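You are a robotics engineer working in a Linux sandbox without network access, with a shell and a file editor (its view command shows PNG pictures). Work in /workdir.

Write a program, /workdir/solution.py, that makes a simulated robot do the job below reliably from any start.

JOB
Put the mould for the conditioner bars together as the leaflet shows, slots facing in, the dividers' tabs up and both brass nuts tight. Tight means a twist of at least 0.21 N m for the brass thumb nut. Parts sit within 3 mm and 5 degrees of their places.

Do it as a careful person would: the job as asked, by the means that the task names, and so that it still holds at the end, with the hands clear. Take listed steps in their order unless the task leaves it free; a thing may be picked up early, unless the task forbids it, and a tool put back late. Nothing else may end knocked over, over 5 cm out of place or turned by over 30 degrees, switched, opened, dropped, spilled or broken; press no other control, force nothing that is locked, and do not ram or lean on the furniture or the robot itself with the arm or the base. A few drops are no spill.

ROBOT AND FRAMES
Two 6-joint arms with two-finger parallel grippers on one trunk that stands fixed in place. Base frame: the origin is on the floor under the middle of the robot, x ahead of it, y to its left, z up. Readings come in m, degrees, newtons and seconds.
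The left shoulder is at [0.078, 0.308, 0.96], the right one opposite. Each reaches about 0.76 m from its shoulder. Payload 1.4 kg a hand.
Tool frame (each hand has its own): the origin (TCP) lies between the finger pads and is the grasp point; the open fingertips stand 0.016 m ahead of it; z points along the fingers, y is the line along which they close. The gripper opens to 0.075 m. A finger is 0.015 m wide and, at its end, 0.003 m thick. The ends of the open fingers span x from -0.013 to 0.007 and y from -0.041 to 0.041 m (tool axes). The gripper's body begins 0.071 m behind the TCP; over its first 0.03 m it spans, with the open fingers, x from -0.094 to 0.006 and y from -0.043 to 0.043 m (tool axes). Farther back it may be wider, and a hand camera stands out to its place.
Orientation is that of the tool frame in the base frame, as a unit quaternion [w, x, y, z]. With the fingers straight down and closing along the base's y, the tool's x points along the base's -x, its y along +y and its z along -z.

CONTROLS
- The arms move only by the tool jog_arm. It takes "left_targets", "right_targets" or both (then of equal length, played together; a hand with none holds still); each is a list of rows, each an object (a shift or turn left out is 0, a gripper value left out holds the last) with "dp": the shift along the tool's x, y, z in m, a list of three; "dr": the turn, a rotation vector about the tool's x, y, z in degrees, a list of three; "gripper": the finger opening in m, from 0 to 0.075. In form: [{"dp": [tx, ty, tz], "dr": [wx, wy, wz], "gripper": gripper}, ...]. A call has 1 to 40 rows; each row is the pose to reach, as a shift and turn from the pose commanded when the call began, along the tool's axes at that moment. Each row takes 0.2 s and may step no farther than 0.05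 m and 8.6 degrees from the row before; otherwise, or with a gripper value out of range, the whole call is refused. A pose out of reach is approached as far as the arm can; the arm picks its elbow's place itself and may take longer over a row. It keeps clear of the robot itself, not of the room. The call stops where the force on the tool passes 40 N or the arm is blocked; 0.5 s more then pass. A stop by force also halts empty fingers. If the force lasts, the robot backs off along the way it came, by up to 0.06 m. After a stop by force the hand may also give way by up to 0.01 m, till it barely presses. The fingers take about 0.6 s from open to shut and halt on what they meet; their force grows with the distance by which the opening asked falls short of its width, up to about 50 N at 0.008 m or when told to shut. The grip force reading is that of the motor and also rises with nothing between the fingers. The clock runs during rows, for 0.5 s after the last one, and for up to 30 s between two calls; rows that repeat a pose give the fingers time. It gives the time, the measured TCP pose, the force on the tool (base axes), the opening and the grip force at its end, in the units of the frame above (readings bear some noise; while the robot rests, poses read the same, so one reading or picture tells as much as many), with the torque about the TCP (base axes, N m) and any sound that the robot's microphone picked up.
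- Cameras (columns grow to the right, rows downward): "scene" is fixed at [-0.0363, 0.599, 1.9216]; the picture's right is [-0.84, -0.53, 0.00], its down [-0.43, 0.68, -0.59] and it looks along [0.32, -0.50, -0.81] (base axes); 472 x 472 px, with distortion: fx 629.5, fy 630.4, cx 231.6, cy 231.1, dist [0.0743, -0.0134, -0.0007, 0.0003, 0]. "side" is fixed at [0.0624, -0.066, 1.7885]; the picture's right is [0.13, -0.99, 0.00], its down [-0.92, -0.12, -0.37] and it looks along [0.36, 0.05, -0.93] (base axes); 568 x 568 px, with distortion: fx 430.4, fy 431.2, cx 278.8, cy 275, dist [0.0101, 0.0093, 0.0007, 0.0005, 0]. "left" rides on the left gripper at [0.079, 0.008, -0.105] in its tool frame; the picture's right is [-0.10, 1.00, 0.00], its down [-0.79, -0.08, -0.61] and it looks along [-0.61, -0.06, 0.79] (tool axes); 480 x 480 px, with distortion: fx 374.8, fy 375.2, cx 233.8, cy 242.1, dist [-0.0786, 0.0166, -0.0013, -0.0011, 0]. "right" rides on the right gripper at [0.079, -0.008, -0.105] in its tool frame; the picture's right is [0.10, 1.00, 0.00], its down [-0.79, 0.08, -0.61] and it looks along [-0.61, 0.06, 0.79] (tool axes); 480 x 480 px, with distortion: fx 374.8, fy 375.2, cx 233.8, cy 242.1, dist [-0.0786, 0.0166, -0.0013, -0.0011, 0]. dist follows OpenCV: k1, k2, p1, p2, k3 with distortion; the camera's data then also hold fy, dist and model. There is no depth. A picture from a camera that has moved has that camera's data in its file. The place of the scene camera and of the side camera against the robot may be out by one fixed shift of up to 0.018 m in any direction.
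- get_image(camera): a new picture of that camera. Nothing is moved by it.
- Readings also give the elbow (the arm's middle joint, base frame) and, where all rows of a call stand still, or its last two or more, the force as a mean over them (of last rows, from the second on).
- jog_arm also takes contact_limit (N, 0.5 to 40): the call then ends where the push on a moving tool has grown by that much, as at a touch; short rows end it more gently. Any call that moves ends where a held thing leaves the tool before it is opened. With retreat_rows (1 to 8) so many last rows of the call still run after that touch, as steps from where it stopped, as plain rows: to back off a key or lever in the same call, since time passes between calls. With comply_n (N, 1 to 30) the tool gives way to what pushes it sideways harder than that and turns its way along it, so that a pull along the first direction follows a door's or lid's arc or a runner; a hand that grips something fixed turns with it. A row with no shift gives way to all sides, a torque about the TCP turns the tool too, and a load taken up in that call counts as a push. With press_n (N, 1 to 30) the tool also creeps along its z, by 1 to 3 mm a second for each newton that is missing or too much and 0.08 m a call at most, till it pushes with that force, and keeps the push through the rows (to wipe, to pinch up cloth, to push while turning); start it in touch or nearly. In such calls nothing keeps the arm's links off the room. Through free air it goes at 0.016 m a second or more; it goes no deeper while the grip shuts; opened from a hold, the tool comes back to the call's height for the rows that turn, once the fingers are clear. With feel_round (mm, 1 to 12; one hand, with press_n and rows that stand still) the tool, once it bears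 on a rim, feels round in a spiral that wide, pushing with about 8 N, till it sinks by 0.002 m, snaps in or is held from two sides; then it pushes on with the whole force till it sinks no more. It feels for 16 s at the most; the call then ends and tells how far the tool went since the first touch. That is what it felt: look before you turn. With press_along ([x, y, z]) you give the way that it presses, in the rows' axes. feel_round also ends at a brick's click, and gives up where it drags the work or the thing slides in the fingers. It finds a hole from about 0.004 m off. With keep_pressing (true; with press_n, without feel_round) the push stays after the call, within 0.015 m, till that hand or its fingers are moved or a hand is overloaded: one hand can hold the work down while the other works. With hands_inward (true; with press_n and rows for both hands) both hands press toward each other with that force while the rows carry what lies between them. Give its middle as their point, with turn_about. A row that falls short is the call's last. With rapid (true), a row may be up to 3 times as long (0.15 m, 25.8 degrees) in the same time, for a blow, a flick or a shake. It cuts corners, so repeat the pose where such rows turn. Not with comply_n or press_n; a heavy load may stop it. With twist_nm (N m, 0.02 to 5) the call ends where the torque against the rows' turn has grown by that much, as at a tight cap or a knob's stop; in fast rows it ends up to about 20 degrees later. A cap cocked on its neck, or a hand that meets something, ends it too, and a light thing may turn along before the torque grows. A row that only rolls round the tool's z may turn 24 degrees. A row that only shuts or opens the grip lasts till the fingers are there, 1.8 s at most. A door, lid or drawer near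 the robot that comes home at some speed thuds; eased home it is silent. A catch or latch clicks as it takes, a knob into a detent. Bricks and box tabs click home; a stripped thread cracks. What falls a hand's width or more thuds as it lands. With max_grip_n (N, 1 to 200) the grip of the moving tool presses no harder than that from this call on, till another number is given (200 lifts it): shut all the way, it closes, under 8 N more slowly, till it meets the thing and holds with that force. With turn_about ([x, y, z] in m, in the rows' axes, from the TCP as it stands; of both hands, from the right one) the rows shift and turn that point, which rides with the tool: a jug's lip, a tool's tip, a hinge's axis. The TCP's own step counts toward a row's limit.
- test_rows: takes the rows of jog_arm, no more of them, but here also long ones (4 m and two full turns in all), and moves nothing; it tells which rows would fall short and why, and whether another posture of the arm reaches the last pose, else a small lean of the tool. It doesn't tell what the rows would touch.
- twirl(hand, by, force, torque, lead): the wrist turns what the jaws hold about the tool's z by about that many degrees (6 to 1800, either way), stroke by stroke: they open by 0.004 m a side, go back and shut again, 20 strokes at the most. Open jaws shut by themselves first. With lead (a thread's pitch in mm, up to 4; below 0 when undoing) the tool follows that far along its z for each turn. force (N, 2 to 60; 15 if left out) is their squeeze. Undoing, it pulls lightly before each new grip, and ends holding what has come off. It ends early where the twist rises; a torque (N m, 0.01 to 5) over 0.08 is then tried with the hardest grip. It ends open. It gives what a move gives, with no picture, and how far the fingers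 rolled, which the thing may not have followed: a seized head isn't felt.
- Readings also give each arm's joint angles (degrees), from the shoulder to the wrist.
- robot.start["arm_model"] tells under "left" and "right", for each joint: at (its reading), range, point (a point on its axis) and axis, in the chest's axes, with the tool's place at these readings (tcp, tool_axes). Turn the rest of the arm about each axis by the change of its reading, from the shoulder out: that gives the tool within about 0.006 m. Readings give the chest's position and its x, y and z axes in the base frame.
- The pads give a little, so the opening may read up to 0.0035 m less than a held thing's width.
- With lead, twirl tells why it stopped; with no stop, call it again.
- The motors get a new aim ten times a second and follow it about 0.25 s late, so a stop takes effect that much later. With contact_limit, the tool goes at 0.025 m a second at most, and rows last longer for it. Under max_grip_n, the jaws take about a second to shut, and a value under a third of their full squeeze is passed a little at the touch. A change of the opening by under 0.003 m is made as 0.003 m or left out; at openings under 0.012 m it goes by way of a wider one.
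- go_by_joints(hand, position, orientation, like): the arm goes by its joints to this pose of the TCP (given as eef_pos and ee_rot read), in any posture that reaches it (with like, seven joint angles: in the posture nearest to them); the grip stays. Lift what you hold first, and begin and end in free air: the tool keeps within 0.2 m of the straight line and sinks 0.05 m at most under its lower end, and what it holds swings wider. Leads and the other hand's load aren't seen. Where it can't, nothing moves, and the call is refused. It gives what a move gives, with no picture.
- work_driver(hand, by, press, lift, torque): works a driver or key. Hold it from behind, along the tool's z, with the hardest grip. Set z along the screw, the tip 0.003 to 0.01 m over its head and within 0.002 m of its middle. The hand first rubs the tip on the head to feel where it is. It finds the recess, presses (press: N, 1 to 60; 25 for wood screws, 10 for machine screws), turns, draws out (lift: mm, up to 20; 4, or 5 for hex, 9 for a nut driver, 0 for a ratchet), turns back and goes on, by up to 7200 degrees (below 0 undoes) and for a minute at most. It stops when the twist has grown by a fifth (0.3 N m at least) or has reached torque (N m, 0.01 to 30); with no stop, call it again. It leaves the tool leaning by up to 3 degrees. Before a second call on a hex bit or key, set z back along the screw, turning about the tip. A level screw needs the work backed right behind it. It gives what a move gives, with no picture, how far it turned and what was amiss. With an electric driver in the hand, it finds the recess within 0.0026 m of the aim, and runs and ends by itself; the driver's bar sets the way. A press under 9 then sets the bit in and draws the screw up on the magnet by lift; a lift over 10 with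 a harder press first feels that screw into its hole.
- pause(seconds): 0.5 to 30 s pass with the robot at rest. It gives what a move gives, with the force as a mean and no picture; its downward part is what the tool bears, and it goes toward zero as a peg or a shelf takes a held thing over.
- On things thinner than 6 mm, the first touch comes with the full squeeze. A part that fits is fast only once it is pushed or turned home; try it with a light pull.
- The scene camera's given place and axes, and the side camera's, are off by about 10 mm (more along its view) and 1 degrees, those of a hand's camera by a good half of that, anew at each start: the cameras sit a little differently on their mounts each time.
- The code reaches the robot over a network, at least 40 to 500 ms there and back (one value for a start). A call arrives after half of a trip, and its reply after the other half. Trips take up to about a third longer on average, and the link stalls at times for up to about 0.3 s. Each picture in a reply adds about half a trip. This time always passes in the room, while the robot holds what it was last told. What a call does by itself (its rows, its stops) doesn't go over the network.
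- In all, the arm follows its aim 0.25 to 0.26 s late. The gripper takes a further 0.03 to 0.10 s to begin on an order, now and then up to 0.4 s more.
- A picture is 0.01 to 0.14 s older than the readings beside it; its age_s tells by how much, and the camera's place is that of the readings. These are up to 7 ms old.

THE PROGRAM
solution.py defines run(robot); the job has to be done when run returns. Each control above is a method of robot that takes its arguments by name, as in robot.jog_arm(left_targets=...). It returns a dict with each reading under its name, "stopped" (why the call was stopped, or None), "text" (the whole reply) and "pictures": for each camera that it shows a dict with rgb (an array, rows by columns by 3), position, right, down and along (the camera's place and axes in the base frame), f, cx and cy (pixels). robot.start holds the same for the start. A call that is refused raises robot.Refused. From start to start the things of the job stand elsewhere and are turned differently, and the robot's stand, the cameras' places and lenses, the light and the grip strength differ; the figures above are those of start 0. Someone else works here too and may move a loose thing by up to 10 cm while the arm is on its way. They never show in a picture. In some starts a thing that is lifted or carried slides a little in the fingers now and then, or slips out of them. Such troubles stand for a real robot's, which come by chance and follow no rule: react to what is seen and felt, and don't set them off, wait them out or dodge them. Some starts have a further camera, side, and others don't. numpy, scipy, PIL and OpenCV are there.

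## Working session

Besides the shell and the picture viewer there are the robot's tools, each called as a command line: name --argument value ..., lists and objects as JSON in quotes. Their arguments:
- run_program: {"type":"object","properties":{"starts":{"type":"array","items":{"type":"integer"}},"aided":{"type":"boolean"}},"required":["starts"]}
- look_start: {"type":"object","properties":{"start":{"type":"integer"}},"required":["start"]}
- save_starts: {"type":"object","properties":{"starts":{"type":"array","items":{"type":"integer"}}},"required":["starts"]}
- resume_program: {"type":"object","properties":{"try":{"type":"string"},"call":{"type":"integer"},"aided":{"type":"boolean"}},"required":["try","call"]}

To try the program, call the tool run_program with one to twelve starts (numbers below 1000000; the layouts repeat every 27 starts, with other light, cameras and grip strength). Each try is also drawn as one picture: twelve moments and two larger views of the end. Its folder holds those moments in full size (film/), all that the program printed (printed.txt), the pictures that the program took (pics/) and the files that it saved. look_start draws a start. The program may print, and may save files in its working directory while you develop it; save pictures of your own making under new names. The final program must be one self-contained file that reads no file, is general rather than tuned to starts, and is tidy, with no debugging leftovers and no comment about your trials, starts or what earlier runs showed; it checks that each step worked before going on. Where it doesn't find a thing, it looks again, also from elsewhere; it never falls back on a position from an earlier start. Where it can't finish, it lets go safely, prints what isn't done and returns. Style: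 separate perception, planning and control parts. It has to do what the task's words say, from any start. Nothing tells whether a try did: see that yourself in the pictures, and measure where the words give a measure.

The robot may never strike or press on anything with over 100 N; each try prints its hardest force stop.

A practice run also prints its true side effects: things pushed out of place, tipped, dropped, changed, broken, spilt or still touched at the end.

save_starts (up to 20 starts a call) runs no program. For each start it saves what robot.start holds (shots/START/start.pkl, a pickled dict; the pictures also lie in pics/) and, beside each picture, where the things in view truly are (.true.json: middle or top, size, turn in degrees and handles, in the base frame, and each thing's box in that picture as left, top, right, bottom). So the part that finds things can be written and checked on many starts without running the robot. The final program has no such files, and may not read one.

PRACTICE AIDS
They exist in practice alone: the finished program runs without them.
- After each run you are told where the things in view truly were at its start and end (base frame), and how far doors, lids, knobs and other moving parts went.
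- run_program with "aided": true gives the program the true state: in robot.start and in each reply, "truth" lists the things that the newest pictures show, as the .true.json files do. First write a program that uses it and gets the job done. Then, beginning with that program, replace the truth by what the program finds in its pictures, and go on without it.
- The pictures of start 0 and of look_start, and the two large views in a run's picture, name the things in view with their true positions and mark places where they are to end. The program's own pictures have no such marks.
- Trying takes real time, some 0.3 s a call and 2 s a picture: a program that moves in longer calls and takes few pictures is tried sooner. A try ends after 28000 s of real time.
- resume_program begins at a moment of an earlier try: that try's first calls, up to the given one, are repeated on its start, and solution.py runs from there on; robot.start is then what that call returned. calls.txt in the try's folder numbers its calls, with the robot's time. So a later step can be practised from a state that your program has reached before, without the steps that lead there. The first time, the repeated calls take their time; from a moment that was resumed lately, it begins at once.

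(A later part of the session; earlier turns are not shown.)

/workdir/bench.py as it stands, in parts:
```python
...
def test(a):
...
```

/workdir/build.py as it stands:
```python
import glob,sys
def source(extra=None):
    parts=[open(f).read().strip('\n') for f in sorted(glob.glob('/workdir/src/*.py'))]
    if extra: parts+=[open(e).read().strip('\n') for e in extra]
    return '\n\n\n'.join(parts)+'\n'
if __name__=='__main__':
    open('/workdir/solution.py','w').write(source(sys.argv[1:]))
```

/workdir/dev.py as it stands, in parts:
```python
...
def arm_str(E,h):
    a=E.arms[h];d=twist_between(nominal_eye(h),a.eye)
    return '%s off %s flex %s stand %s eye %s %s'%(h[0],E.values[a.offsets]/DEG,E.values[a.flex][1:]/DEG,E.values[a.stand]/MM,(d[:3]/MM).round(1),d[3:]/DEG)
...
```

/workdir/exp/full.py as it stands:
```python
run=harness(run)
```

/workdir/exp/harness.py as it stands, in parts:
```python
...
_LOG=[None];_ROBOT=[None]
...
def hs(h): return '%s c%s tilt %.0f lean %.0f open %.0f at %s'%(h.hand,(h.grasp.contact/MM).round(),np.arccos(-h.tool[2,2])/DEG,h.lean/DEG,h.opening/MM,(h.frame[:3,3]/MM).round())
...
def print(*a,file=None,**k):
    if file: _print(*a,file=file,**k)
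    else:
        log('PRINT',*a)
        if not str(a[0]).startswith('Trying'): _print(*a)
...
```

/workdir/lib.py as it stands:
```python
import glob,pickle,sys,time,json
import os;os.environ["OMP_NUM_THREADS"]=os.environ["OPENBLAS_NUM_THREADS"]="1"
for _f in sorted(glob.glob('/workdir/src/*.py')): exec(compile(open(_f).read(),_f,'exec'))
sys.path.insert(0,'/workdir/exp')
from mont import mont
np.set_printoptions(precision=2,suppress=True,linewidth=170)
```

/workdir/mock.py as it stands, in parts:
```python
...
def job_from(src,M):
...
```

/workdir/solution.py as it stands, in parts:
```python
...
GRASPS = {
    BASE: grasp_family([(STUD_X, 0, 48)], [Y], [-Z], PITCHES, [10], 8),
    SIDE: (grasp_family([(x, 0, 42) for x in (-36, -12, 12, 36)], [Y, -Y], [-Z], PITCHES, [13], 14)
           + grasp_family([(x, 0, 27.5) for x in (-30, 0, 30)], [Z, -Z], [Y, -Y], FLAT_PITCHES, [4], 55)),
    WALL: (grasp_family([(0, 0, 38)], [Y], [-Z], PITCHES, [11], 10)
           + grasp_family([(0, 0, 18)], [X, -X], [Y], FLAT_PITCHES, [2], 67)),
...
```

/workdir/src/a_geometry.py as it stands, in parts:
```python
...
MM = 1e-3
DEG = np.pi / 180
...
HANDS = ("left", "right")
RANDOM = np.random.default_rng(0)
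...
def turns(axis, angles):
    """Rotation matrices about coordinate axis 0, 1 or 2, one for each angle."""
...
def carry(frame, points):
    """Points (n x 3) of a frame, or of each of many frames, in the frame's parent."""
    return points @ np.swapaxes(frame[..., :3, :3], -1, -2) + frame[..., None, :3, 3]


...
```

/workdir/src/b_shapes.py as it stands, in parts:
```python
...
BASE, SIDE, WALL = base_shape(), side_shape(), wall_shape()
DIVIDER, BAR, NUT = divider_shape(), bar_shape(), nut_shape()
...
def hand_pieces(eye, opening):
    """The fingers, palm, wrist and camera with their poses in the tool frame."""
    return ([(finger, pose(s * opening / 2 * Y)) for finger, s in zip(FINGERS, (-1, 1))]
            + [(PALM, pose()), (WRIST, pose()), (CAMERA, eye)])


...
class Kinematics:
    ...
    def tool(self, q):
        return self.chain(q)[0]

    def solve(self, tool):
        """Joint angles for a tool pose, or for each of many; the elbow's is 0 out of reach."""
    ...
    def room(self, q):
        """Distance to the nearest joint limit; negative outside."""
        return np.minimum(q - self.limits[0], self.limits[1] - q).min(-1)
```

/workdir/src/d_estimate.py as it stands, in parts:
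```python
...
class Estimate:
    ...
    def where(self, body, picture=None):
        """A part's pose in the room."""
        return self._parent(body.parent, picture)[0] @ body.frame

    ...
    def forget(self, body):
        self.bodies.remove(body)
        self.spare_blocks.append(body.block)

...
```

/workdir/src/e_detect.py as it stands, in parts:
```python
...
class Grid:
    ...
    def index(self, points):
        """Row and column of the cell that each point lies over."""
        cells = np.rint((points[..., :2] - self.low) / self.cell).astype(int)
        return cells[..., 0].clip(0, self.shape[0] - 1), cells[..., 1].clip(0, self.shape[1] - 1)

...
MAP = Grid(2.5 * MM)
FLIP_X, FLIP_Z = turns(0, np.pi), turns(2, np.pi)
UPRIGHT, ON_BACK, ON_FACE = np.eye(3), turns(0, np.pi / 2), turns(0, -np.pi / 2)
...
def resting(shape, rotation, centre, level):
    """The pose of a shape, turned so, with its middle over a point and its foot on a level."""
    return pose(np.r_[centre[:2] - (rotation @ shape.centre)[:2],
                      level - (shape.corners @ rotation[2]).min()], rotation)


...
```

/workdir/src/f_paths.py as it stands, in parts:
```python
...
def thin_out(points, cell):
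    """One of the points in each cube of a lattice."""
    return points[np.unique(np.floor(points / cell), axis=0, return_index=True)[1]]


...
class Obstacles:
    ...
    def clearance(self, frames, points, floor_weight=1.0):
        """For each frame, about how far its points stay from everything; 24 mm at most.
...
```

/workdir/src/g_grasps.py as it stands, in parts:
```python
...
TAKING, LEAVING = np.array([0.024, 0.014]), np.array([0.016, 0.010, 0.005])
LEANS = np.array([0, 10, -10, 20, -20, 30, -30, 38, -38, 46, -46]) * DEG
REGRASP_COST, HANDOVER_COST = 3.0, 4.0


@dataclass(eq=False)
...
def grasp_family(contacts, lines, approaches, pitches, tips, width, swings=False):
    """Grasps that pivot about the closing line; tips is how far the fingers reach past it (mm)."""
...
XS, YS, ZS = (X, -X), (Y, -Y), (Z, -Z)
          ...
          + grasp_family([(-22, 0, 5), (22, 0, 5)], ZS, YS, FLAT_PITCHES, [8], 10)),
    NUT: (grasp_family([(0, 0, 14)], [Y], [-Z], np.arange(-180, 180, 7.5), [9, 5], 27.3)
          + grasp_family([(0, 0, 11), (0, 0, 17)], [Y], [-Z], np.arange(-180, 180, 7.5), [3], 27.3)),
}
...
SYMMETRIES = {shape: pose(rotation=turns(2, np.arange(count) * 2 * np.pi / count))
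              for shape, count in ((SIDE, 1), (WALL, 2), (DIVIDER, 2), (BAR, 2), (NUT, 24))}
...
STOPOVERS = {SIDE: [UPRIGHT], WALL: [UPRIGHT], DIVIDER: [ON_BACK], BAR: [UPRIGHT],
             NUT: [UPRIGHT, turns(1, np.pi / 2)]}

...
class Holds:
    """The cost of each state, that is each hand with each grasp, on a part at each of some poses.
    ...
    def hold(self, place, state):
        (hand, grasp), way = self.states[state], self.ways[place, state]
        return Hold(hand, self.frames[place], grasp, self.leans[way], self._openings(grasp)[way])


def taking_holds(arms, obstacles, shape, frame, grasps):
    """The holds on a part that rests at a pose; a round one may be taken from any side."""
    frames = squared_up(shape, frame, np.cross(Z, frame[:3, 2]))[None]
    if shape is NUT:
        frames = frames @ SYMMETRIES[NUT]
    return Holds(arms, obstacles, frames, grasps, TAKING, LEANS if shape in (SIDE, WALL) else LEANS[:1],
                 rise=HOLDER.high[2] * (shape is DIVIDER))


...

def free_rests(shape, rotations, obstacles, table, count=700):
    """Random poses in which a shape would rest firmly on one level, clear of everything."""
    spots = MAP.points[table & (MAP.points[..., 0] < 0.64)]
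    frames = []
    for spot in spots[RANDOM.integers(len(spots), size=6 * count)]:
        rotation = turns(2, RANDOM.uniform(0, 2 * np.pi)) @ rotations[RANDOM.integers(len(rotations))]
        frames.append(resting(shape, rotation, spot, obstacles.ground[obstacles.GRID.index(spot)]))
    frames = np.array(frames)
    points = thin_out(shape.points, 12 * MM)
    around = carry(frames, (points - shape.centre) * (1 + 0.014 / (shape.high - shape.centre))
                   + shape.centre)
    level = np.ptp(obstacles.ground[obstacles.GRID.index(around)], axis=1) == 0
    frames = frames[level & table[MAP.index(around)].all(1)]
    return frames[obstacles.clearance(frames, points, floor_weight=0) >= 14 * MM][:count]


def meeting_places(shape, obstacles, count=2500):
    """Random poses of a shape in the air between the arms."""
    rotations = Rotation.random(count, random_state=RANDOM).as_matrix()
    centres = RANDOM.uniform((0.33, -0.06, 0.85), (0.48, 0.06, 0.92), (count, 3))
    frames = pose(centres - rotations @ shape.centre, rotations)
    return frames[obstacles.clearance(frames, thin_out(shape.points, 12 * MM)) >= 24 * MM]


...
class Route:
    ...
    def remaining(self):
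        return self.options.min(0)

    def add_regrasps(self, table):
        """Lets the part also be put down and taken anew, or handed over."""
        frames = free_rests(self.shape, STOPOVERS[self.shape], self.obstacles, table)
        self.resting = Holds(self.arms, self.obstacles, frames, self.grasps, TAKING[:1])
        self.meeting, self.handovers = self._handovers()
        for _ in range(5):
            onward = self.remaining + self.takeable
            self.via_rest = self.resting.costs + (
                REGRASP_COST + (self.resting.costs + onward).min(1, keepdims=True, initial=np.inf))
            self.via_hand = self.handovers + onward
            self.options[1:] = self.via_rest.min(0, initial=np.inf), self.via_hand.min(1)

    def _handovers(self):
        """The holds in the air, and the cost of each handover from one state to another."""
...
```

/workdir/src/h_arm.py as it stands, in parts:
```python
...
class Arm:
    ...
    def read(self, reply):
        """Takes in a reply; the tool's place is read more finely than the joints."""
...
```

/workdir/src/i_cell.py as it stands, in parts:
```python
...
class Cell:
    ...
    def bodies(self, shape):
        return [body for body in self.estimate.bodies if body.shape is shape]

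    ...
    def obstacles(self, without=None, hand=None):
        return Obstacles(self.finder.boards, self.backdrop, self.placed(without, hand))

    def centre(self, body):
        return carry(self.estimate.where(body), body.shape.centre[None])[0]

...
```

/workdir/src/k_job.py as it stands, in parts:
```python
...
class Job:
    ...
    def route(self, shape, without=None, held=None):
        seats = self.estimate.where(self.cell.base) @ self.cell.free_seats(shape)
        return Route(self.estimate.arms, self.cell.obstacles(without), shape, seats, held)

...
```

View /workdir/v/a.png

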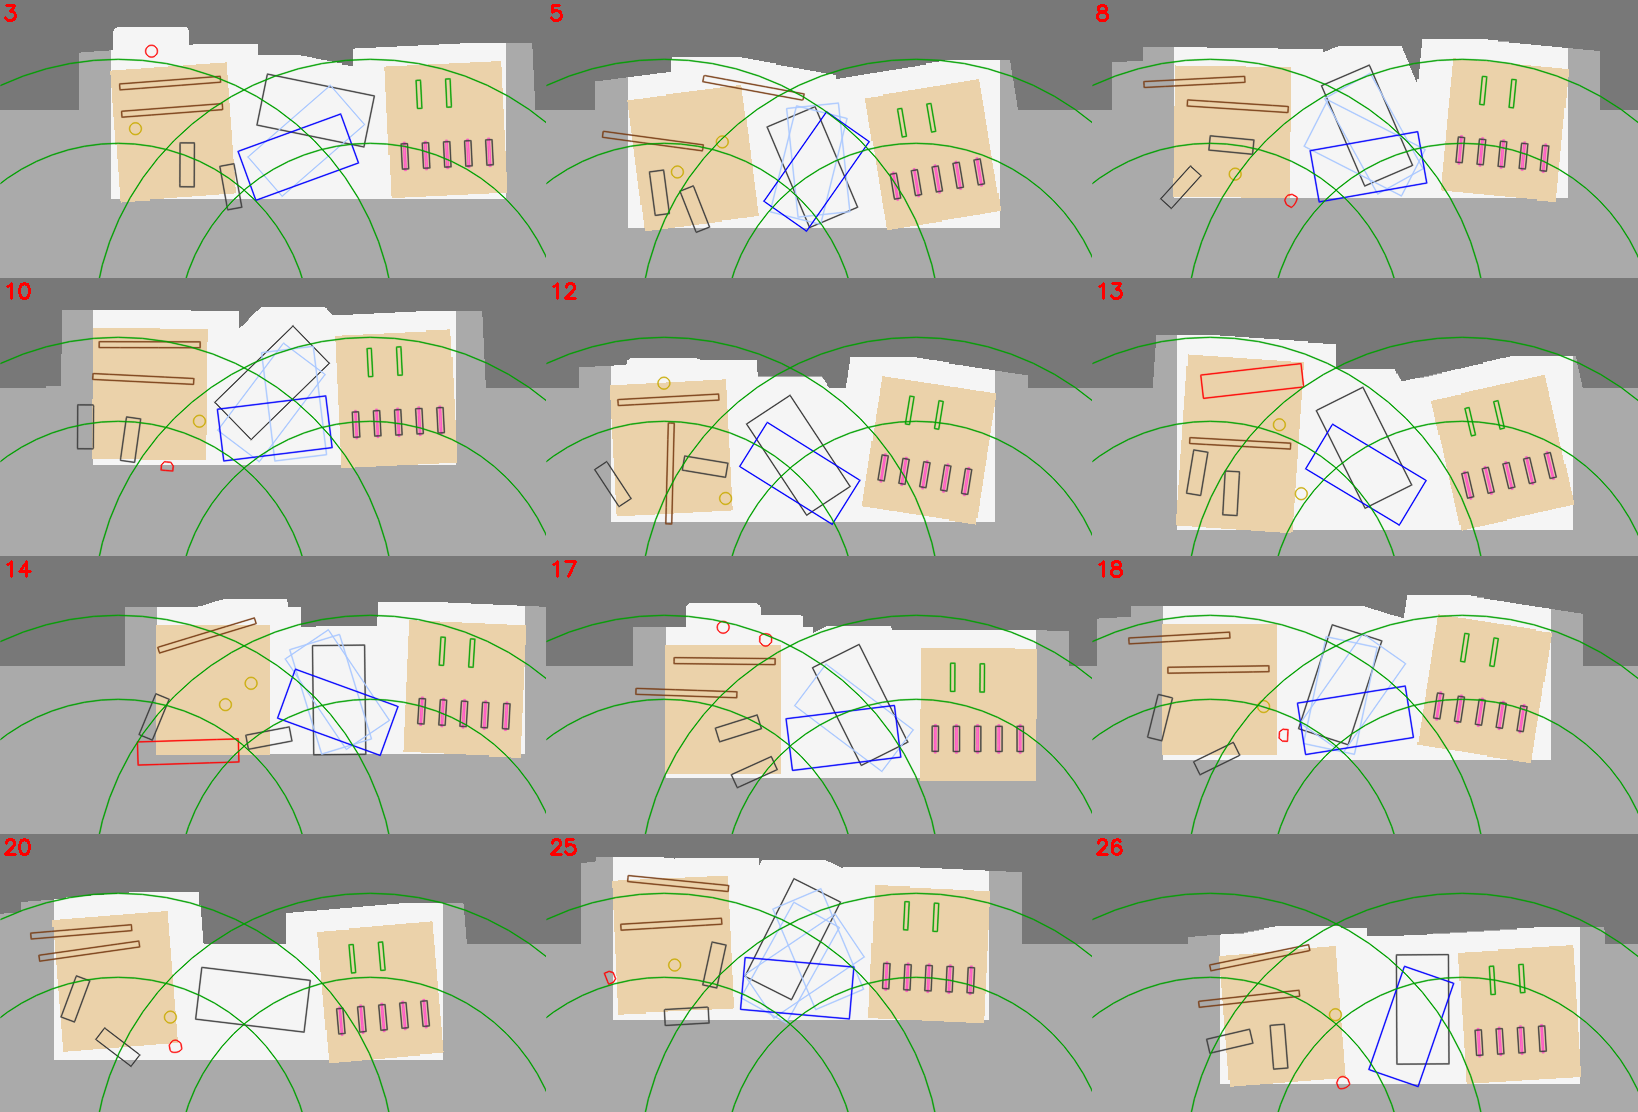

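```bash
cd /workdir && cat > t30.py <<'EOF'
from mock import *;from mock import _LOG
_LOG[0]=open('/dev/null','w')
def why(job,b):
    c=job.cell;F=c.estimate.where(b);obs=c.obstacles(b);arms=c.estimate.arms
    H=taking_holds(arms,None,b.shape,F,GRASPS[b.shape]);out=[]
    for p,s in zip(*np.nonzero(np.isfinite(H.costs))):
        h=H.hold(p,s);st=arms[h.hand]
        Q=[np.vstack([carry(f,np.vstack([sh.skin,sh.corners])) for sh,f in hand_pieces(st.eye,h.opening)[i:j]]) for i,j in((0,2),(2,3),(3,4),(4,5))]
        cl=[obs.clearance(h.tool[None],q,3)[0]/MM for q in Q]
        out.append((min(cl),hs(h),(h.grasp.tool[:3,3]/MM).round(),np.round(cl,1),st.kinematics.room(st.kinematics.solve(h.tool))/DEG))
    print(b.shape.name,c.centre(b),len(out))
    for o in sorted(out,key=lambda o:-o[0])[:4]:print('   ',*o[1:])
if __name__=='__main__':
  for s,sh,test in(('3',NUT,lambda p:p[0]>.7),('17',NUT,lambda p:p[0]>.68)):
    job=job_from(s,[0]);print('start',s,[arm_str(job.estimate,h) for h in HANDS][sh is WALL])
    for b in list(job.estimate.bodies):
        if sh is NUT and b.shape in(SIDE,BAR):job.estimate.forget(b)
    for b in job.cell.bodies(sh):
        if test(job.cell.centre(b)):
            why(job,b)
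            r=job.route(NUT,b);r.add_regrasps(job.cell.table);H=taking_holds(job.estimate.arms,job.cell.obstacles(b),NUT,job.estimate.where(b),r.grasps)
            ok=np.flatnonzero(np.isfinite(H.costs.min(0)));print(ok,H.costs.min(0)[ok],r.remaining[ok],np.isfinite(r.resting.costs[:,ok]).sum(0))
EOF
python3 t30.py
```

```text
start 3 l off [ 0.19 -0.63  0.41  0.72  0.02  6.23] flex [0.06 0.01 0.19 0.56 0.01] stand [4.15 5.69 0.95] eye [4.6 0.2 2.1] [-0.44  0.1  -0.86]
nut [0.74 0.22 0.75] 32
    left c[ 0.  0. 11.] tilt 52 lean 0 open 51 at [739. 220. 759.] [10.  0.  3.] [  2.8  24.   24.  -26.5] 12.525764827287968
    left c[ 0.  0. 11.] tilt 52 lean 0 open 51 at [739. 220. 759.] [10.  0.  3.] [  2.7  24.   24.  -26.6] 17.22309579407411
    left c[ 0.  0. 11.] tilt 52 lean 0 open 51 at [739. 220. 759.] [10.  0.  3.] [  2.5  24.   24.  -26.9] 12.949331316872998
    left c[ 0.  0. 14.] tilt 52 lean 0 open 51 at [739. 220. 759.] [9. 0. 7.] [ -9.8  24.   24.  -39.2] 11.108283770126242
[] [] [] []
start 17 l off [ 0.11 -1.42  0.64  0.25 -0.07  0.71] flex [0.09 0.03 0.31 0.52 0.04] stand [1.72 1.59 0.63] eye [-1.8 -5.7  5.1] [-0.    0.19 -0.17]
nut [0.69 0.16 0.75] 70
    left c[ 0.  0. 11.] tilt 44 lean 0 open 51 at [692. 159. 760.] [9. 0. 2.] [ 6. 14. 24. 24.] 3.918263946227619
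    left c[ 0.  0. 11.] tilt 44 lean 0 open 51 at [692. 159. 760.] [9. 0. 2.] [ 5.8 24.  24.  24. ] 19.35419947010913
    left c[ 0.  0. 11.] tilt 45 lean 0 open 51 at [692. 159. 760.] [9. 0. 2.] [ 5.5 24.  24.  24. ] 24.422636558775245
    left c[ 0.  0. 11.] tilt 45 lean 0 open 51 at [692. 159. 760.] [9. 0. 2.] [ 5.4 24.  24.  24. ] 22.975313244777432
[138] [0.7] [inf] [0]
```

```bash
cd /workdir && python3 - <<'EOF'
def sub(path, old, new, count=1):
    s=open(path).read()
    assert old in s, (path, old)
    open(path,'w').write(s.replace(old,new,count))
g='src/g_grasps.py'
sub(g,'''    NUT: (grasp_family([(0, 0, 14)], [Y], [-Z], np.arange(-180, 180, 7.5), [9, 5], 27.3)
          + grasp_family([(0, 0, 11), (0, 0, 17)], [Y], [-Z], np.arange(-180, 180, 7.5), [3], 27.3)),''','''    NUT: (grasp_family([(0, 0, 14)], YS, [-Z], np.arange(-180, 180, 7.5), [9, 5], 27.3)
          + grasp_family([(0, 0, 11)], YS, [-Z], np.arange(90, 271, 7.5), [3], 27.3)),''')
sub(g,"frames = frames @ SYMMETRIES[NUT]\n","frames = frames @ SYMMETRIES[NUT][:12]\n")
EOF
rm v/job17.pkl; python3 mock.py 17; grep -E "^\[[0-9]+\] (PICK t=[0-9]+ (nut)|PUT_DOWN|HAND_OVER|TROUBLE|MOCK|TIGHTEN |PUSH_HOME t=[0-9]+ nut)" v/mock/17.txt | cut -c1-150; python3 build.py exp/harness.py exp/full.py
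```

```text
Giving up: mock search.
Not done: 1 x nut not in place.
17 sim 664 cpu 45 {'DRAG': 2, 'PICK': 14, 'PUT_DOWN': 2, 'HAND_OVER': 0, 'TROUBLE': 1, 'MOCK': 0}
[134] PICK t=339 nut left c[ 0.  0. 14.] tilt 44 lean 0 open 51 at [652.  58. 747.]
[138] PUT_DOWN t=349 left c[ 0.  0. 14.] tilt 7 lean 0 open 51 at [370. 210. 762.]
[143] PICK t=362 nut right c[ 0.  0. 14.] tilt 45 lean 0 open 51 at [370. 210. 762.]
[148] PUT_DOWN t=380 right c[ 0.  0. 14.] tilt 45 lean 0 open 51 at [ 365. -470.  748.]
[154] PICK t=397 nut right c[ 0.  0. 14.] tilt 0 lean 0 open 51 at [ 365. -470.  748.]
[158] PUSH_HOME t=409 nut right c[ 0.  0. 14.] tilt 0 lean 0 open 43 at [ 442. -230.  825.] seat [-103.    0.]
[167] TIGHTEN t=437 ('', 'right', 224, 14)
[200] TROUBLE in take the nut can't be taken where it is
```

```bash
cd /workdir && python3 - <<'EOF'
def sub(path, old, new, count=1):
    s=open(path).read()
    assert old in s, (path, old)
    open(path,'w').write(s.replace(old,new,count))
g='src/g_grasps.py'
sub(g,"NUT: [UPRIGHT, turns(1, np.pi / 2)]}","NUT: [UPRIGHT, FLIP_X, turns(1, np.pi / 2), turns(1, np.pi / 2)]}")
sub(g,'''        frames = free_rests(self.shape, STOPOVERS[self.shape], self.obstacles, table)
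        self.resting = Holds(self.arms, self.obstacles, frames, self.grasps, TAKING[:1])
        self.meeting, self.handovers = self._handovers()
        for _ in range(5):
            onward = self.remaining + self.takeable
            self.via_rest = self.resting.costs + (
                REGRASP_COST + (self.resting.costs + onward).min(1, keepdims=True, initial=np.inf))
''','''        frames = free_rests(self.shape, STOPOVERS[self.shape], self.obstacles, table)
        self.resting = Holds(self.arms, self.obstacles, frames, self.grasps, TAKING[:1], rise=0.01)
        self.meeting, self.handovers = self._handovers()
        all_round = (self.shape is NUT) & (abs(frames[:, 2, 2]) > 0.9)
        for _ in range(6):
            onward = self.remaining + self.takeable
            takes = (self.resting.costs + onward).min(1)
            takes = np.where(all_round, takes.reshape(-1, SPINS).min(1).repeat(SPINS), takes)
            self.via_rest = self.resting.costs + REGRASP_COST + takes[:, None]
''')
s=open(g).read()
a=s.index('def free_rests');b=s.index('def meeting_places')
s=s[:a]+'''def free_rests(shape, rotations, obstacles, table, count=96):
    """Random poses in which a shape would rest firmly on one level, clear of everything.

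    They come in runs of SPINS; those of a round part share their place and how it lies.
    """
    spots = MAP.points[table & (MAP.points[..., 0] < 0.62)]
    run = SPINS if shape is NUT else 1
    frames = []
    for spot in spots[RANDOM.integers(len(spots), size=8 * count * SPINS // run)]:
        rotation = turns(2, RANDOM.uniform(0, 2 * np.pi)) @ rotations[RANDOM.integers(len(rotations))]
        frames += [resting(shape, spin @ rotation, spot, obstacles.ground[obstacles.GRID.index(spot)])
                   for spin in turns(2, np.arange(run) * 2 * np.pi / run)]
    frames = np.array(frames)
    points = thin_out(shape.points, 12 * MM)
    around = carry(frames, (points - shape.centre) * (1 + 0.014 / (shape.high - shape.centre))
                   + shape.centre)
    fine = (np.ptp(obstacles.ground[obstacles.GRID.index(around)], axis=1) == 0) & table[MAP.index(around)].all(1)
    fine[fine] = obstacles.clearance(frames[fine], points, floor_weight=0) >= 14 * MM
    frames = frames[fine.reshape(-1, run).all(1).repeat(run)]
    return frames[:min(count, len(frames) // SPINS) * SPINS]


'''+s[b:]
s=s.replace("REGRASP_COST, HANDOVER_COST = 3.0, 4.0\n","REGRASP_COST, HANDOVER_COST = 3.0, 4.0\nSPINS = 12\n")
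open(g,'w').write(s)
EOF
python3 mock.py 17 18; for s in 17 18; do grep -E "^\[[0-9]+\] (PICK t=[0-9]+ (nut)|PUT_DOWN|HAND_OVER|TROUBLE|MOCK|TIGHTEN |PUSH_HOME t=[0-9]+ nut)" v/mock/$s.txt | cut -c1-150; done; python3 build.py exp/harness.py exp/full.py
```

```text
The mould is assembled.
17 sim 1032 cpu 83 {'DRAG': 2, 'PICK': 20, 'PUT_DOWN': 7, 'HAND_OVER': 0, 'TROUBLE': 0, 'MOCK': 0}
The mould is assembled.
18 sim 1019 cpu 87 {'DRAG': 3, 'PICK': 17, 'PUT_DOWN': 4, 'HAND_OVER': 0, 'TROUBLE': 0, 'MOCK': 1}
[134] PICK t=338 nut left c[ 0.  0. 14.] tilt 44 lean 0 open 51 at [652.  58. 747.]
[138] PUT_DOWN t=348 left c[ 0.  0. 14.] tilt 7 lean 0 open 51 at [377. 200. 762.]
[143] PICK t=361 nut left c[ 0.  0. 14.] tilt 38 lean 0 open 51 at [377. 200. 762.]
[147] PUT_DOWN t=370 left c[ 0.  0. 14.] tilt 52 lean 0 open 51 at [375.  75. 748.]
[152] PICK t=383 nut right c[ 0.  0. 14.] tilt 0 lean 0 open 51 at [375.  75. 748.]
[157] PUSH_HOME t=401 nut right c[ 0.  0. 14.] tilt 0 lean 0 open 43 at [ 442. -230.  825.] seat [-103.    0.]
[166] TIGHTEN t=427 ('', 'right', 224, 14)
[199] PICK t=650 nut left c[ 0.  0. 11.] tilt 45 lean 0 open 51 at [692. 159. 760.]
[204] PUT_DOWN t=666 left c[ 0.  0. 11.] tilt 45 lean 0 open 51 at [607. 205. 768.]
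[209] PICK t=675 nut left c[ 0.  0. 11.] tilt 23 lean 0 open 51 at [607. 205. 768.]
[213] PUT_DOWN t=683 left c[ 0.  0. 11.] tilt 22 lean 0 open 51 at [470.  78. 768.]
[218] PICK t=694 nut left c[ 0.  0. 11.] tilt 8 lean 0 open 51 at [470.  78. 768.]
[222] PUT_DOWN t=703 left c[ 0.  0. 11.] tilt 7 lean 0 open 51 at [395.  78. 768.]
[227] PICK t=714 nut left c[ 0.  0. 11.] tilt 45 lean 0 open 51 at [395.  77. 768.]
[231] PUT_DOWN t=724 left c[ 0.  0. 11.] tilt 45 lean 0 open 51 at [388. 217. 762.]
[237] PICK t=741 nut left c[ 0.  0. 14.] tilt 37 lean 0 open 51 at [388. 218. 762.]
[241] PUT_DOWN t=755 left c[ 0.  0. 14.] tilt 52 lean 0 open 51 at [462. 180. 748.]
[246] PICK t=768 nut left c[ 0.  0. 14.] tilt 8 lean 0 open 51 at [463. 180. 748.]
[250] PUSH_HOME t=777 nut left c[ 0.  0. 14.] tilt 7 lean 0 open 43 at [415. -25. 825.] seat [103.   0.]
[259] TIGHTEN t=804 ('', 'left', 224, 14)
[139] PUT_DOWN t=362 left c[0. 0. 5.] tilt 0 lean 0 open 58 at [455. 210. 757.]
[154] MOCK HIT hand/end wall -3.9
[155] PICK t=406 nut left c[ 0.  0. 14.] tilt 8 lean 0 open 51 at [503. 173. 747.]
[160] PUSH_HOME t=420 nut left c[ 0.  0. 14.] tilt 7 lean 0 open 43 at [455.  56. 825.] seat [103.  -0.]
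[169] TIGHTEN t=445 ('', 'left', 224, 14)
[201] PICK t=666 nut left c[ 0.  0. 14.] tilt 7 lean 0 open 51 at [435. 135. 752.]
[206] PUT_DOWN t=682 left c[ 0.  0. 14.] tilt 8 lean 0 open 51 at [426. 283. 762.]
[211] PICK t=697 nut left c[ 0.  0. 14.] tilt 38 lean 0 open 51 at [426. 282. 762.]
[215] PUT_DOWN t=710 left c[ 0.  0. 14.] tilt 52 lean 0 open 51 at [482. 178. 748.]
[220] PICK t=725 nut right c[ 0.  0. 14.] tilt 45 lean 0 open 51 at [483. 177. 748.]
[225] PUT_DOWN t=742 right c[ 0.  0. 14.] tilt 45 lean 0 open 51 at [ 438. -278.  748.]
[230] PICK t=755 nut right c[ 0.  0. 14.] tilt 8 lean 0 open 51 at [ 438. -277.  748.]
[234] PUSH_HOME t=764 nut right c[ 0.  0. 14.] tilt 8 lean 0 open 43 at [ 486. -148.  825.] seat [-103.   -0.]
[243] TIGHTEN t=793 ('', 'right', 224, 14)
```

run_program --starts '[0,1,2,4,6,7,9,11,15,16,19,21]' --aided true

```text
start 0: the program ran to its end; ended at 3565 s after 1357 calls; force stops 0; side effects: none; picture: runs/019_start0/film.png
truly, at the start (base frame, m): mould base middle [0.46, -0.151, 0.787], turned -167.0 degrees; slotted side middle [0.622, 0.123, 0.775], turned -91.0 degrees; end wall middle [0.572, -0.378, 0.771], turned -84.0 degrees; clamp bar middle [0.4, 0.267, 0.754], turned 50.0 degrees; slotted side middle [0.582, 0.182, 0.775], turned -84.0 degrees; end wall middle [0.58, -0.448, 0.771], turned -84.0 degrees; clamp bar middle [0.358, 0.014, 0.754], turned 75.0 degrees; pink divider middle [0.424, -0.354, 0.783], turned -84.0 degrees; pink divider middle [0.429, -0.404, 0.783], turned -84.0 degrees; pink divider middle [0.435, -0.454, 0.783], turned -84.0 degrees; pink divider middle [0.44, -0.504, 0.783], turned -84.0 degrees; pink divider middle [0.446, -0.553, 0.783], turned -84.0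 degrees; brass thumb nut middle [0.511, 0.023, 0.758], turned 71.0 degrees; brass thumb nut middle [0.446, 0.071, 0.758], turned -125.0 degrees; parts board middle [0.495, -0.447, 0.751], turned -84.0 degrees; folded teal t-shirt middle [0.554, 0.546, 0.769], turned -89.0 degrees
truly, at the end (base frame, m): mould base middle [0.464, -0.146, 0.787], turned 149.0 degrees; slotted side middle [0.445, -0.177, 0.787], turned 149.0 degrees; end wall middle [0.399, -0.108, 0.792], turned -31.0 degrees; clamp bar middle [0.551, -0.197, 0.815], turned -29.0 degrees; slotted side middle [0.482, -0.115, 0.787], turned -31.0 degrees; end wall middle [0.529, -0.184, 0.792], turned -31.0 degrees; clamp bar middle [0.376, -0.094, 0.815], turned 149.0 degrees; pink divider middle [0.423, -0.122, 0.804], turned -31.0 degrees; pink divider middle [0.464, -0.146, 0.804], turned -31.0 degrees; pink divider middle [0.505, -0.17, 0.804], turned -31.0 degrees; pink divider middle [0.443, -0.134, 0.804], turned -31.0 degrees; pink divider middle [0.484, -0.158, 0.804], turned -31.0 degrees; brass thumb nut middle [0.552, -0.198, 0.835], turned 118.0 degrees; brass thumb nut middle [0.376, -0.094, 0.835], turned 180.0 degrees; parts board middle [0.494, -0.447, 0.751], turned -84.0 degrees; folded teal t-shirt middle [0.554, 0.546, 0.769], turned -89.0 degrees
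The mould is assembled.
calls 1357 sim 3565 real 9103 robot 7363

start 1: the program ran to its end; ended at 1229 s after 399 calls; force stops 0; side effects: none; picture: runs/019_start1/film.png
truly, at the start (base frame, m): mould base middle [0.462, -0.118, 0.787], turned 32.0 degrees; slotted side middle [0.539, 0.145, 0.775], turned -75.0 degrees; end wall middle [0.525, -0.385, 0.771], turned -97.0 degrees; clamp bar middle [0.388, 0.042, 0.757], turned 93.0 degrees; slotted side middle [0.47, 0.223, 0.775], turned -83.0 degrees; end wall middle [0.516, -0.455, 0.771], turned -97.0 degrees; clamp bar middle [0.346, 0.132, 0.757], turned 107.0 degrees; pink divider middle [0.386, -0.327, 0.783], turned -97.0 degrees; pink divider middle [0.38, -0.377, 0.783], turned -97.0 degrees; pink divider middle [0.373, -0.427, 0.783], turned -97.0 degrees; pink divider middle [0.367, -0.476, 0.783], turned -97.0 degrees; pink divider middle [0.361, -0.526, 0.783], turned -97.0 degrees; brass thumb nut middle [0.469, 0.067, 0.758], turned 112.0 degrees; brass thumb nut middle [0.292, 0.235, 0.758], turned -64.0 degrees; parts board middle [0.433, -0.434, 0.751], turned -97.0 degrees; folded teal t-shirt middle [0.504, 0.596, 0.769], turned -89.0 degrees
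truly, at the end (base frame, m): mould base middle [0.351, -0.178, 0.787], turned 12.0 degrees; slotted side middle [0.344, -0.143, 0.788], turned 12.0 degrees; end wall middle [0.326, -0.053, 0.764], turned -30.0 degrees; clamp bar middle [0.388, 0.042, 0.757], turned 93.0 degrees; slotted side middle [0.358, -0.213, 0.788], turned -168.0 degrees; end wall middle [0.514, -0.462, 0.771], turned -94.0 degrees; clamp bar middle [0.346, 0.132, 0.757], turned 107.0 degrees; pink divider middle [0.378, -0.344, 0.783], turned -94.0 degrees; pink divider middle [0.374, -0.394, 0.783], turned -94.0 degrees; pink divider middle [0.371, -0.444, 0.783], turned -94.0 degrees; pink divider middle [0.367, -0.494, 0.783], turned -94.0 degrees; pink divider middle [0.363, -0.544, 0.783], turned -94.0 degrees; brass thumb nut middle [0.469, 0.067, 0.758], turned 112.0 degrees; brass thumb nut middle [0.292, 0.235, 0.758], turned -64.0 degrees; parts board middle [0.431, -0.446, 0.751], turned -94.0 degrees; folded teal t-shirt middle [0.504, 0.596, 0.769], turned -89.0 degrees
Giving up: the left arm was stopped.
Not done: 2 x end wall not in place, 5 x divider not in place, 2 x clamp bar not in place, 2 x nut not in place.
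calls 399 sim 1229 real 3533 robot 2034

start 2: the simulator could not run this start; take another

start 4: the simulator could not run this start; take another

start 6: the program did not end by itself; ended at 125 s after 53 calls; force stops 0; side effects: none; picture: runs/019_start6/film.png
truly, at the start (base frame, m): mould base middle [0.556, -0.164, 0.787], turned -93.0 degrees; slotted side middle [0.651, 0.173, 0.775], turned 102.0 degrees; end wall middle [0.6, -0.427, 0.771], turned -92.0 degrees; clamp bar middle [0.423, 0.257, 0.757], turned 83.0 degrees; slotted side middle [0.548, 0.135, 0.775], turned -90.0 degrees; end wall middle [0.599, -0.497, 0.771], turned -92.0 degrees; clamp bar middle [0.348, 0.172, 0.754], turned -59.0 degrees; pink divider middle [0.457, -0.383, 0.783], turned -92.0 degrees; pink divider middle [0.455, -0.433, 0.783], turned -92.0 degrees; pink divider middle [0.454, -0.483, 0.783], turned -92.0 degrees; pink divider middle [0.453, -0.533, 0.783], turned -92.0 degrees; pink divider middle [0.451, -0.583, 0.783], turned -92.0 degrees; brass thumb nut middle [0.467, 0.033, 0.758], turned -88.0 degrees; brass thumb nut middle [0.474, 0.181, 0.758], turned 118.0 degrees; parts board middle [0.498, 0.136, 0.744], turned -90.0 degrees; parts board middle [0.514, -0.485, 0.751], turned -92.0 degrees
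truly, at the end (base frame, m): mould base middle [0.556, -0.164, 0.787], turned -93.0 degrees; slotted side middle [0.651, 0.173, 0.775], turned 102.0 degrees; end wall middle [0.6, -0.427, 0.771], turned -92.0 degrees; clamp bar middle [0.423, 0.257, 0.757], turned 83.0 degrees; slotted side middle [0.548, 0.135, 0.775], turned -90.0 degrees; end wall middle [0.599, -0.497, 0.771], turned -92.0 degrees; clamp bar middle [0.348, 0.172, 0.754], turned -59.0 degrees; pink divider middle [0.457, -0.383, 0.783], turned -92.0 degrees; pink divider middle [0.455, -0.433, 0.783], turned -92.0 degrees; pink divider middle [0.454, -0.483, 0.783], turned -92.0 degrees; pink divider middle [0.453, -0.533, 0.783], turned -92.0 degrees; pink divider middle [0.451, -0.583, 0.783], turned -92.0 degrees; brass thumb nut middle [0.467, 0.033, 0.758], turned -88.0 degrees; brass thumb nut middle [0.474, 0.181, 0.758], turned 118.0 degrees; parts board middle [0.514, -0.485, 0.751], turned -92.0 degrees; folded teal t-shirt middle [0.554, 0.546, 0.769], turned -89.0 degrees

start 7: the simulator could not run this start; take another

start 9: the program ran to its end; ended at 1377 s after 459 calls; force stops 0; side effects: none; picture: runs/019_start9/film.png
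truly, at the start (base frame, m): mould base middle [0.554, -0.221, 0.787], turned 167.0 degrees; slotted side middle [0.666, 0.134, 0.775], turned -85.0 degrees; end wall middle [0.637, -0.507, 0.771], turned -96.0 degrees; clamp bar middle [0.39, 0.204, 0.754], turned 132.0 degrees; slotted side middle [0.592, 0.175, 0.775], turned 100.0 degrees; end wall middle [0.63, -0.577, 0.771], turned -96.0 degrees; clamp bar middle [0.48, 0.131, 0.757], turned -85.0 degrees; pink divider middle [0.497, -0.453, 0.783], turned -96.0 degrees; pink divider middle [0.492, -0.502, 0.783], turned -96.0 degrees; pink divider middle [0.487, -0.552, 0.783], turned -96.0 degrees; pink divider middle [0.482, -0.602, 0.783], turned -96.0 degrees; pink divider middle [0.477, -0.652, 0.783], turned -96.0 degrees; brass thumb nut middle [0.472, 0.062, 0.758], turned -67.0 degrees; brass thumb nut middle [0.483, 0.185, 0.758], turned -4.0 degrees; parts board middle [0.547, -0.558, 0.751], turned -96.0 degrees; folded teal t-shirt middle [0.604, 0.496, 0.769], turned -89.0 degrees
truly, at the end (base frame, m): mould base middle [0.496, -0.202, 0.787], turned 113.0 degrees; slotted side middle [0.529, -0.188, 0.788], turned -67.0 degrees; end wall middle [0.524, -0.272, 0.792], turned -67.0 degrees; clamp bar middle [0.39, 0.204, 0.754], turned 132.0 degrees; slotted side middle [0.463, -0.216, 0.788], turned 113.0 degrees; end wall middle [0.63, -0.584, 0.753], turned -171.0 degrees; clamp bar middle [0.48, 0.131, 0.757], turned -85.0 degrees; pink divider middle [0.497, -0.453, 0.783], turned -96.0 degrees; pink divider middle [0.492, -0.501, 0.784], turned -96.0 degrees; pink divider middle [0.487, -0.552, 0.783], turned -96.0 degrees; pink divider middle [0.482, -0.602, 0.783], turned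 -96.0 degrees; pink divider middle [0.477, -0.652, 0.783], turned -96.0 degrees; brass thumb nut middle [0.472, 0.062, 0.758], turned -67.0 degrees; brass thumb nut middle [0.483, 0.185, 0.758], turned -4.0 degrees; parts board middle [0.547, -0.558, 0.751], turned -96.0 degrees; folded teal t-shirt middle [0.604, 0.496, 0.769], turned -89.0 degrees
Giving up: the end wall can't be taken where it is.
Not done: 1 x end wall not in place, 5 x divider not in place, 2 x clamp bar not in place, 2 x nut not in place.
calls 459 sim 1377 real 3821 robot 2283

start 11: the simulator could not run this start; take another

start 15: the program ran to its end; ended at 1456 s after 426 calls; force stops 0; side effects: none; picture: runs/019_start15/film.png
truly, at the start (base frame, m): mould base middle [0.577, -0.079, 0.787], turned 91.0 degrees; slotted side middle [0.723, 0.224, 0.775], turned 91.0 degrees; end wall middle [0.668, -0.326, 0.771], turned -91.0 degrees; clamp bar middle [0.52, 0.343, 0.754], turned 175.0 degrees; slotted side middle [0.637, 0.206, 0.775], turned -91.0 degrees; end wall middle [0.667, -0.396, 0.771], turned -91.0 degrees; clamp bar middle [0.5, 0.131, 0.757], turned 1.0 degrees; pink divider middle [0.523, -0.285, 0.783], turned -91.0 degrees; pink divider middle [0.523, -0.335, 0.783], turned -91.0 degrees; pink divider middle [0.522, -0.385, 0.783], turned -91.0 degrees; pink divider middle [0.522, -0.435, 0.783], turned -91.0 degrees; pink divider middle [0.521, -0.485, 0.783], turned -91.0 degrees; brass thumb nut middle [0.442, 0.152, 0.758], turned -135.0 degrees; brass thumb nut middle [0.588, 0.138, 0.758], turned -19.0 degrees; parts board middle [0.582, -0.385, 0.751], turned -91.0 degrees
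truly, at the end (base frame, m): mould base middle [0.495, -0.082, 0.787], turned 94.0 degrees; slotted side middle [0.531, -0.08, 0.788], turned -86.0 degrees; end wall middle [0.5, -0.157, 0.792], turned -86.0 degrees; clamp bar middle [0.52, 0.343, 0.754], turned 175.0 degrees; slotted side middle [0.459, -0.085, 0.788], turned 94.0 degrees; end wall middle [0.611, -0.341, 0.771], turned -103.0 degrees; clamp bar middle [0.5, 0.131, 0.757], turned 1.0 degrees; pink divider middle [0.523, -0.285, 0.783], turned -91.0 degrees; pink divider middle [0.523, -0.335, 0.783], turned -91.0 degrees; pink divider middle [0.522, -0.385, 0.783], turned -91.0 degrees; pink divider middle [0.522, -0.435, 0.783], turned -91.0 degrees; pink divider middle [0.521, -0.485, 0.783], turned -91.0 degrees; brass thumb nut middle [0.442, 0.152, 0.758], turned -135.0 degrees; brass thumb nut middle [0.588, 0.138, 0.758], turned -19.0 degrees; parts board middle [0.582, -0.385, 0.751], turned -91.0 degrees; folded teal t-shirt middle [0.653, 0.646, 0.769], turned -89.0 degrees
Giving up: the base isn't where it was.
Not done: 1 x end wall not in place, 5 x divider not in place, 2 x clamp bar not in place, 2 x nut not in place.
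calls 426 sim 1456 real 3928 robot 2383

start 16: the simulator could not run this start; take another

start 19: the program ran to its end; ended at 2699 s after 1117 calls; force stops 0; side effects: none; picture: runs/019_start19/film.png
truly, at the start (base frame, m): mould base middle [0.524, -0.166, 0.787], turned 144.0 degrees; slotted side middle [0.663, 0.21, 0.775], turned -73.0 degrees; end wall middle [0.632, -0.399, 0.771], turned -84.0 degrees; clamp bar middle [0.41, 0.267, 0.754], turned -82.0 degrees; slotted side middle [0.56, 0.195, 0.775], turned 89.0 degrees; end wall middle [0.639, -0.469, 0.771], turned -84.0 degrees; clamp bar middle [0.419, 0.144, 0.757], turned -123.0 degrees; pink divider middle [0.483, -0.375, 0.783], turned -84.0 degrees; pink divider middle [0.488, -0.425, 0.783], turned -84.0 degrees; pink divider middle [0.494, -0.474, 0.783], turned -84.0 degrees; pink divider middle [0.499, -0.524, 0.783], turned -84.0 degrees; pink divider middle [0.504, -0.574, 0.783], turned -84.0 degrees; brass thumb nut middle [0.469, 0.047, 0.758], turned 143.0 degrees; brass thumb nut middle [0.496, 0.264, 0.758], turned 43.0 degrees; parts board middle [0.547, 0.138, 0.744], turned -87.0 degrees; parts board middle [0.553, -0.468, 0.751], turned -84.0 degrees
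truly, at the end (base frame, m): mould base middle [0.492, -0.169, 0.787], turned 113.0 degrees; slotted side middle [0.525, -0.154, 0.788], turned -67.0 degrees; end wall middle [0.522, -0.238, 0.792], turned -66.0 degrees; clamp bar middle [0.41, 0.267, 0.754], turned -82.0 degrees; slotted side middle [0.459, -0.183, 0.788], turned 113.0 degrees; end wall middle [0.414, -0.266, 0.764], turned -1.0 degrees; clamp bar middle [0.419, 0.144, 0.757], turned -123.0 degrees; pink divider middle [0.483, -0.375, 0.783], turned -84.0 degrees; pink divider middle [0.488, -0.425, 0.783], turned -84.0 degrees; pink divider middle [0.494, -0.474, 0.783], turned -84.0 degrees; pink divider middle [0.499, -0.524, 0.783], turned -84.0 degrees; pink divider middle [0.504, -0.574, 0.783], turned -84.0 degrees; brass thumb nut middle [0.469, 0.047, 0.758], turned 143.0 degrees; brass thumb nut middle [0.496, 0.264, 0.758], turned 43.0 degrees; parts board middle [0.553, -0.468, 0.751], turned -84.0 degrees; folded teal t-shirt middle [0.604, 0.546, 0.769], turned -89.0 degrees
Giving up: the base isn't where it was.
Not done: 1 x end wall not in place, 5 x divider not in place, 2 x clamp bar not in place, 2 x nut not in place.
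calls 1117 sim 2699 real 6606 robot 4947

start 21: the program ran to its end; ended at 1232 s after 462 calls; force stops 0; side effects: none; picture: runs/019_start21/film.png
truly, at the start (base frame, m): mould base middle [0.51, -0.174, 0.787], turned 80.0 degrees; slotted side middle [0.605, 0.181, 0.775], turned -101.0 degrees; end wall middle [0.63, -0.45, 0.771], turned -93.0 degrees; clamp bar middle [0.404, 0.262, 0.754], turned -37.0 degrees; slotted side middle [0.668, 0.128, 0.775], turned -93.0 degrees; end wall middle [0.626, -0.52, 0.771], turned -93.0 degrees; clamp bar middle [0.413, 0.129, 0.757], turned -116.0 degrees; pink divider middle [0.487, -0.403, 0.783], turned -93.0 degrees; pink divider middle [0.485, -0.453, 0.783], turned -93.0 degrees; pink divider middle [0.482, -0.503, 0.783], turned -93.0 degrees; pink divider middle [0.48, -0.553, 0.783], turned -93.0 degrees; pink divider middle [0.477, -0.603, 0.783], turned -93.0 degrees; brass thumb nut middle [0.53, 0.215, 0.758], turned 98.0 degrees; brass thumb nut middle [0.529, 0.077, 0.758], turned 98.0 degrees; parts board middle [0.542, -0.506, 0.751], turned -93.0 degrees; folded teal t-shirt middle [0.604, 0.546, 0.769], turned -89.0 degrees
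truly, at the end (base frame, m): mould base middle [0.461, -0.158, 0.787], turned 102.0 degrees; slotted side middle [0.496, -0.151, 0.788], turned -78.0 degrees; end wall middle [0.63, -0.45, 0.771], turned -93.0 degrees; clamp bar middle [0.405, 0.262, 0.754], turned -36.0 degrees; slotted side middle [0.693, 0.131, 0.753], turned -78.0 degrees; end wall middle [0.626, -0.52, 0.771], turned -93.0 degrees; clamp bar middle [0.415, 0.129, 0.757], turned -116.0 degrees; pink divider middle [0.487, -0.403, 0.783], turned -93.0 degrees; pink divider middle [0.485, -0.453, 0.783], turned -93.0 degrees; pink divider middle [0.482, -0.503, 0.783], turned -93.0 degrees; pink divider middle [0.48, -0.553, 0.783], turned -93.0 degrees; pink divider middle [0.477, -0.603, 0.783], turned -93.0 degrees; brass thumb nut middle [0.532, 0.215, 0.758], turned 98.0 degrees; brass thumb nut middle [0.532, 0.077, 0.758], turned 98.0 degrees; parts board middle [0.542, -0.506, 0.751], turned -93.0 degrees; folded teal t-shirt middle [0.604, 0.546, 0.769], turned -89.0 degrees
Giving up: the side can't be taken where it is.
Not done: 1 x side not in place, 2 x end wall not in place, 5 x divider not in place, 2 x clamp bar not in place, 2 x nut not in place.
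calls 462 sim 1232 real 3755 robot 1981
```

```bash
cd /workdir; ls runs | tail -14; for s in 0 1 2 4 6 7 9 11 15 16 19 21; do echo "== $s: $(ls runs/019_start$s 2>/dev/null | grep -v ^ck | tr '\n' ' ')"; tail -2 runs/019_start$s/log.txt 2>/dev/null | cut -c1-200; done; free -m; cat runs/019_start6/printed.txt | tail
```

```text
017_start20
018_start20
019_start0
019_start1
019_start11
019_start15
019_start16
019_start19
019_start2
019_start21
019_start4
019_start6
019_start7
019_start9
== 0: calls.txt film film.png log.txt ov pics printed.txt raw.pkl solution.py 
[1357] CHECKPOINT end
[1357] PRINT calls 1357 sim 3565 real 9103 robot 7363
== 1: calls.txt film film.png log.txt ov pics printed.txt raw.pkl solution.py 
[399] CHECKPOINT end
[399] PRINT calls 399 sim 1229 real 3533 robot 2034
== 2: log.txt ov pics printed.txt solution.py 
[289]    follow r d [-10.74 -19.76  30.05 -22.21   1.1  -32.88] miss [ 0.29 -0.4  -0.19  0.02  0.14  0.31] [0.5 1.6 2.6] [ 0.2 -0.5 -0. ] F [0.8, 1.0, 1.3] w 0.0747
[291]    follow r d [-25.35  16.87 -25.03  20.68  -1.24  30.9 ] miss [-0.07  0.18  0.41 -0.37  0.11  0.04] [-0.4 -0.7 -2.6] [-0.1  0.2 -0.1] F [-1.1, 0.1, -1.5] w 0.0747
== 4: log.txt ov pics printed.txt solution.py 
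[44]    follow r d [-10.73   2.6   -8.08  -1.88   0.05 -64.91] miss [-0.02  0.03 -0.73 -0.08  0.14  0.22] [2.6 1.4 2.9] [ 0.4 -0.7 -0.3] F [2.1, 1.3, 0.5] w 0.075
[46]    follow r d [  6.78 -21.1   32.36  -0.5   -0.22   8.58] miss [ 0.24 -0.26 -0.18 -0.16  0.14  0.16] [0.3 1.8 2. ] [ 0.3 -0.5  0.1] F [-0.3, -0.5, -0.7] w 0.075
== 6: calls.txt film film.png log.txt ov pics printed.txt solution.py 
[50]    follow r d [-13.81 -16.99  27.94 -22.42   0.77 -26.08] miss [ 0.08 -0.47 -0.33  0.01  0.13  0.17] [1.6 1.1 3.8] [ 0.3 -0.7 -0.1] F [0.7, 0.1, 0.1] w 0.0749
[52]    follow r d [-23.9   11.02 -18.36  20.14  -0.71  17.07] miss [-0.05 -0.1   0.63  0.14  0.16 -0.02] [-3.4 -1.1 -1.7] [-0.2  0.7 -0. ] F [-1.6, -0.5, -1.5] w 0.0749
== 7: log.txt ov pics printed.txt solution.py 
[313]    follow r d [-20.55 -11.92  20.78 -21.06   0.73 -15.39] miss [-0.07 -0.55 -0.03  0.28 -0.02  0.11] [-0.5 -0.4  2.7] [ 0.1 -0.3 -0.2] F [0.5, -0.8, 0.5] w 0.075
[315]    follow r d [-24.64   6.63 -13.18  18.88  -0.78  14.42] miss [ 0.06  0.55  0.07 -0.28  0.14 -0.06] [ 0.7 -0.2 -2.9] [-0.1  0.4  0.1] F [0.3, -0.7, -0.8] w 0.075
== 9: calls.txt film film.png log.txt ov pics printed.txt raw.pkl solution.py 
[459] CHECKPOINT end
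[459] PRINT calls 459 sim 1377 real 3821 robot 2283
== 11: log.txt ov pics printed.txt solution.py 
[47]    follow r d [  6.81 -21.04  31.94  -0.26  -0.02   8.93] miss [-0.08 -0.34 -0.26  0.14 -0.01  0.05] [0.7 0.1 2.9] [ 0.3 -0.3 -0.1] F [0.0, 1.3, 1.1] w 0.0751
[49]    follow r d [-13.92 -16.75  27.82 -22.51   0.63 -26.13] miss [ 0.03 -0.61  0.04 -0.09  0.16  0.06] [0.6 0.  2.9] [ 0.2 -0.7 -0.1] F [-0.8, -0.3, -0.2] w 0.0751
== 15: calls.txt film film.png log.txt ov pics printed.txt raw.pkl solution.py 
[426] CHECKPOINT end
[426] PRINT calls 426 sim 1456 real 3928 robot 2383
== 16: log.txt ov pics printed.txt solution.py 
[48]    follow r d [-13.95 -16.92  27.69 -22.14   0.7  -26.17] miss [-0.15 -0.13 -0.41 -0.1   0.15 -0.13] [2.9 0.1 2.5] [ 0.2 -0.6 -0. ] F [-0.1, 0.9, 0.3] w 0.0749
[50]    follow r d [-23.68  10.85 -18.44  20.33  -0.73  17.38] miss [-0.07 -0.01  0.4   0.02  0.11 -0.11] [-1.8 -0.9 -1.3] [-0.1  0.4  0. ] F [-0.3, 0.5, -0.4] w 0.0749
== 19: calls.txt film film.png log.txt ov pics printed.txt raw.pkl solution.py 
[1117] CHECKPOINT end
[1117] PRINT calls 1117 sim 2699 real 6606 robot 4947
== 21: calls.txt film film.png log.txt ov pics printed.txt raw.pkl solution.py 
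[462] CHECKPOINT end
[462] PRINT calls 462 sim 1232 real 3755 robot 1981
               total        used        free      shared  buff/cache   available
Mem:            3984         345        3159          13         707        3639
Swap:              0           0           0
```

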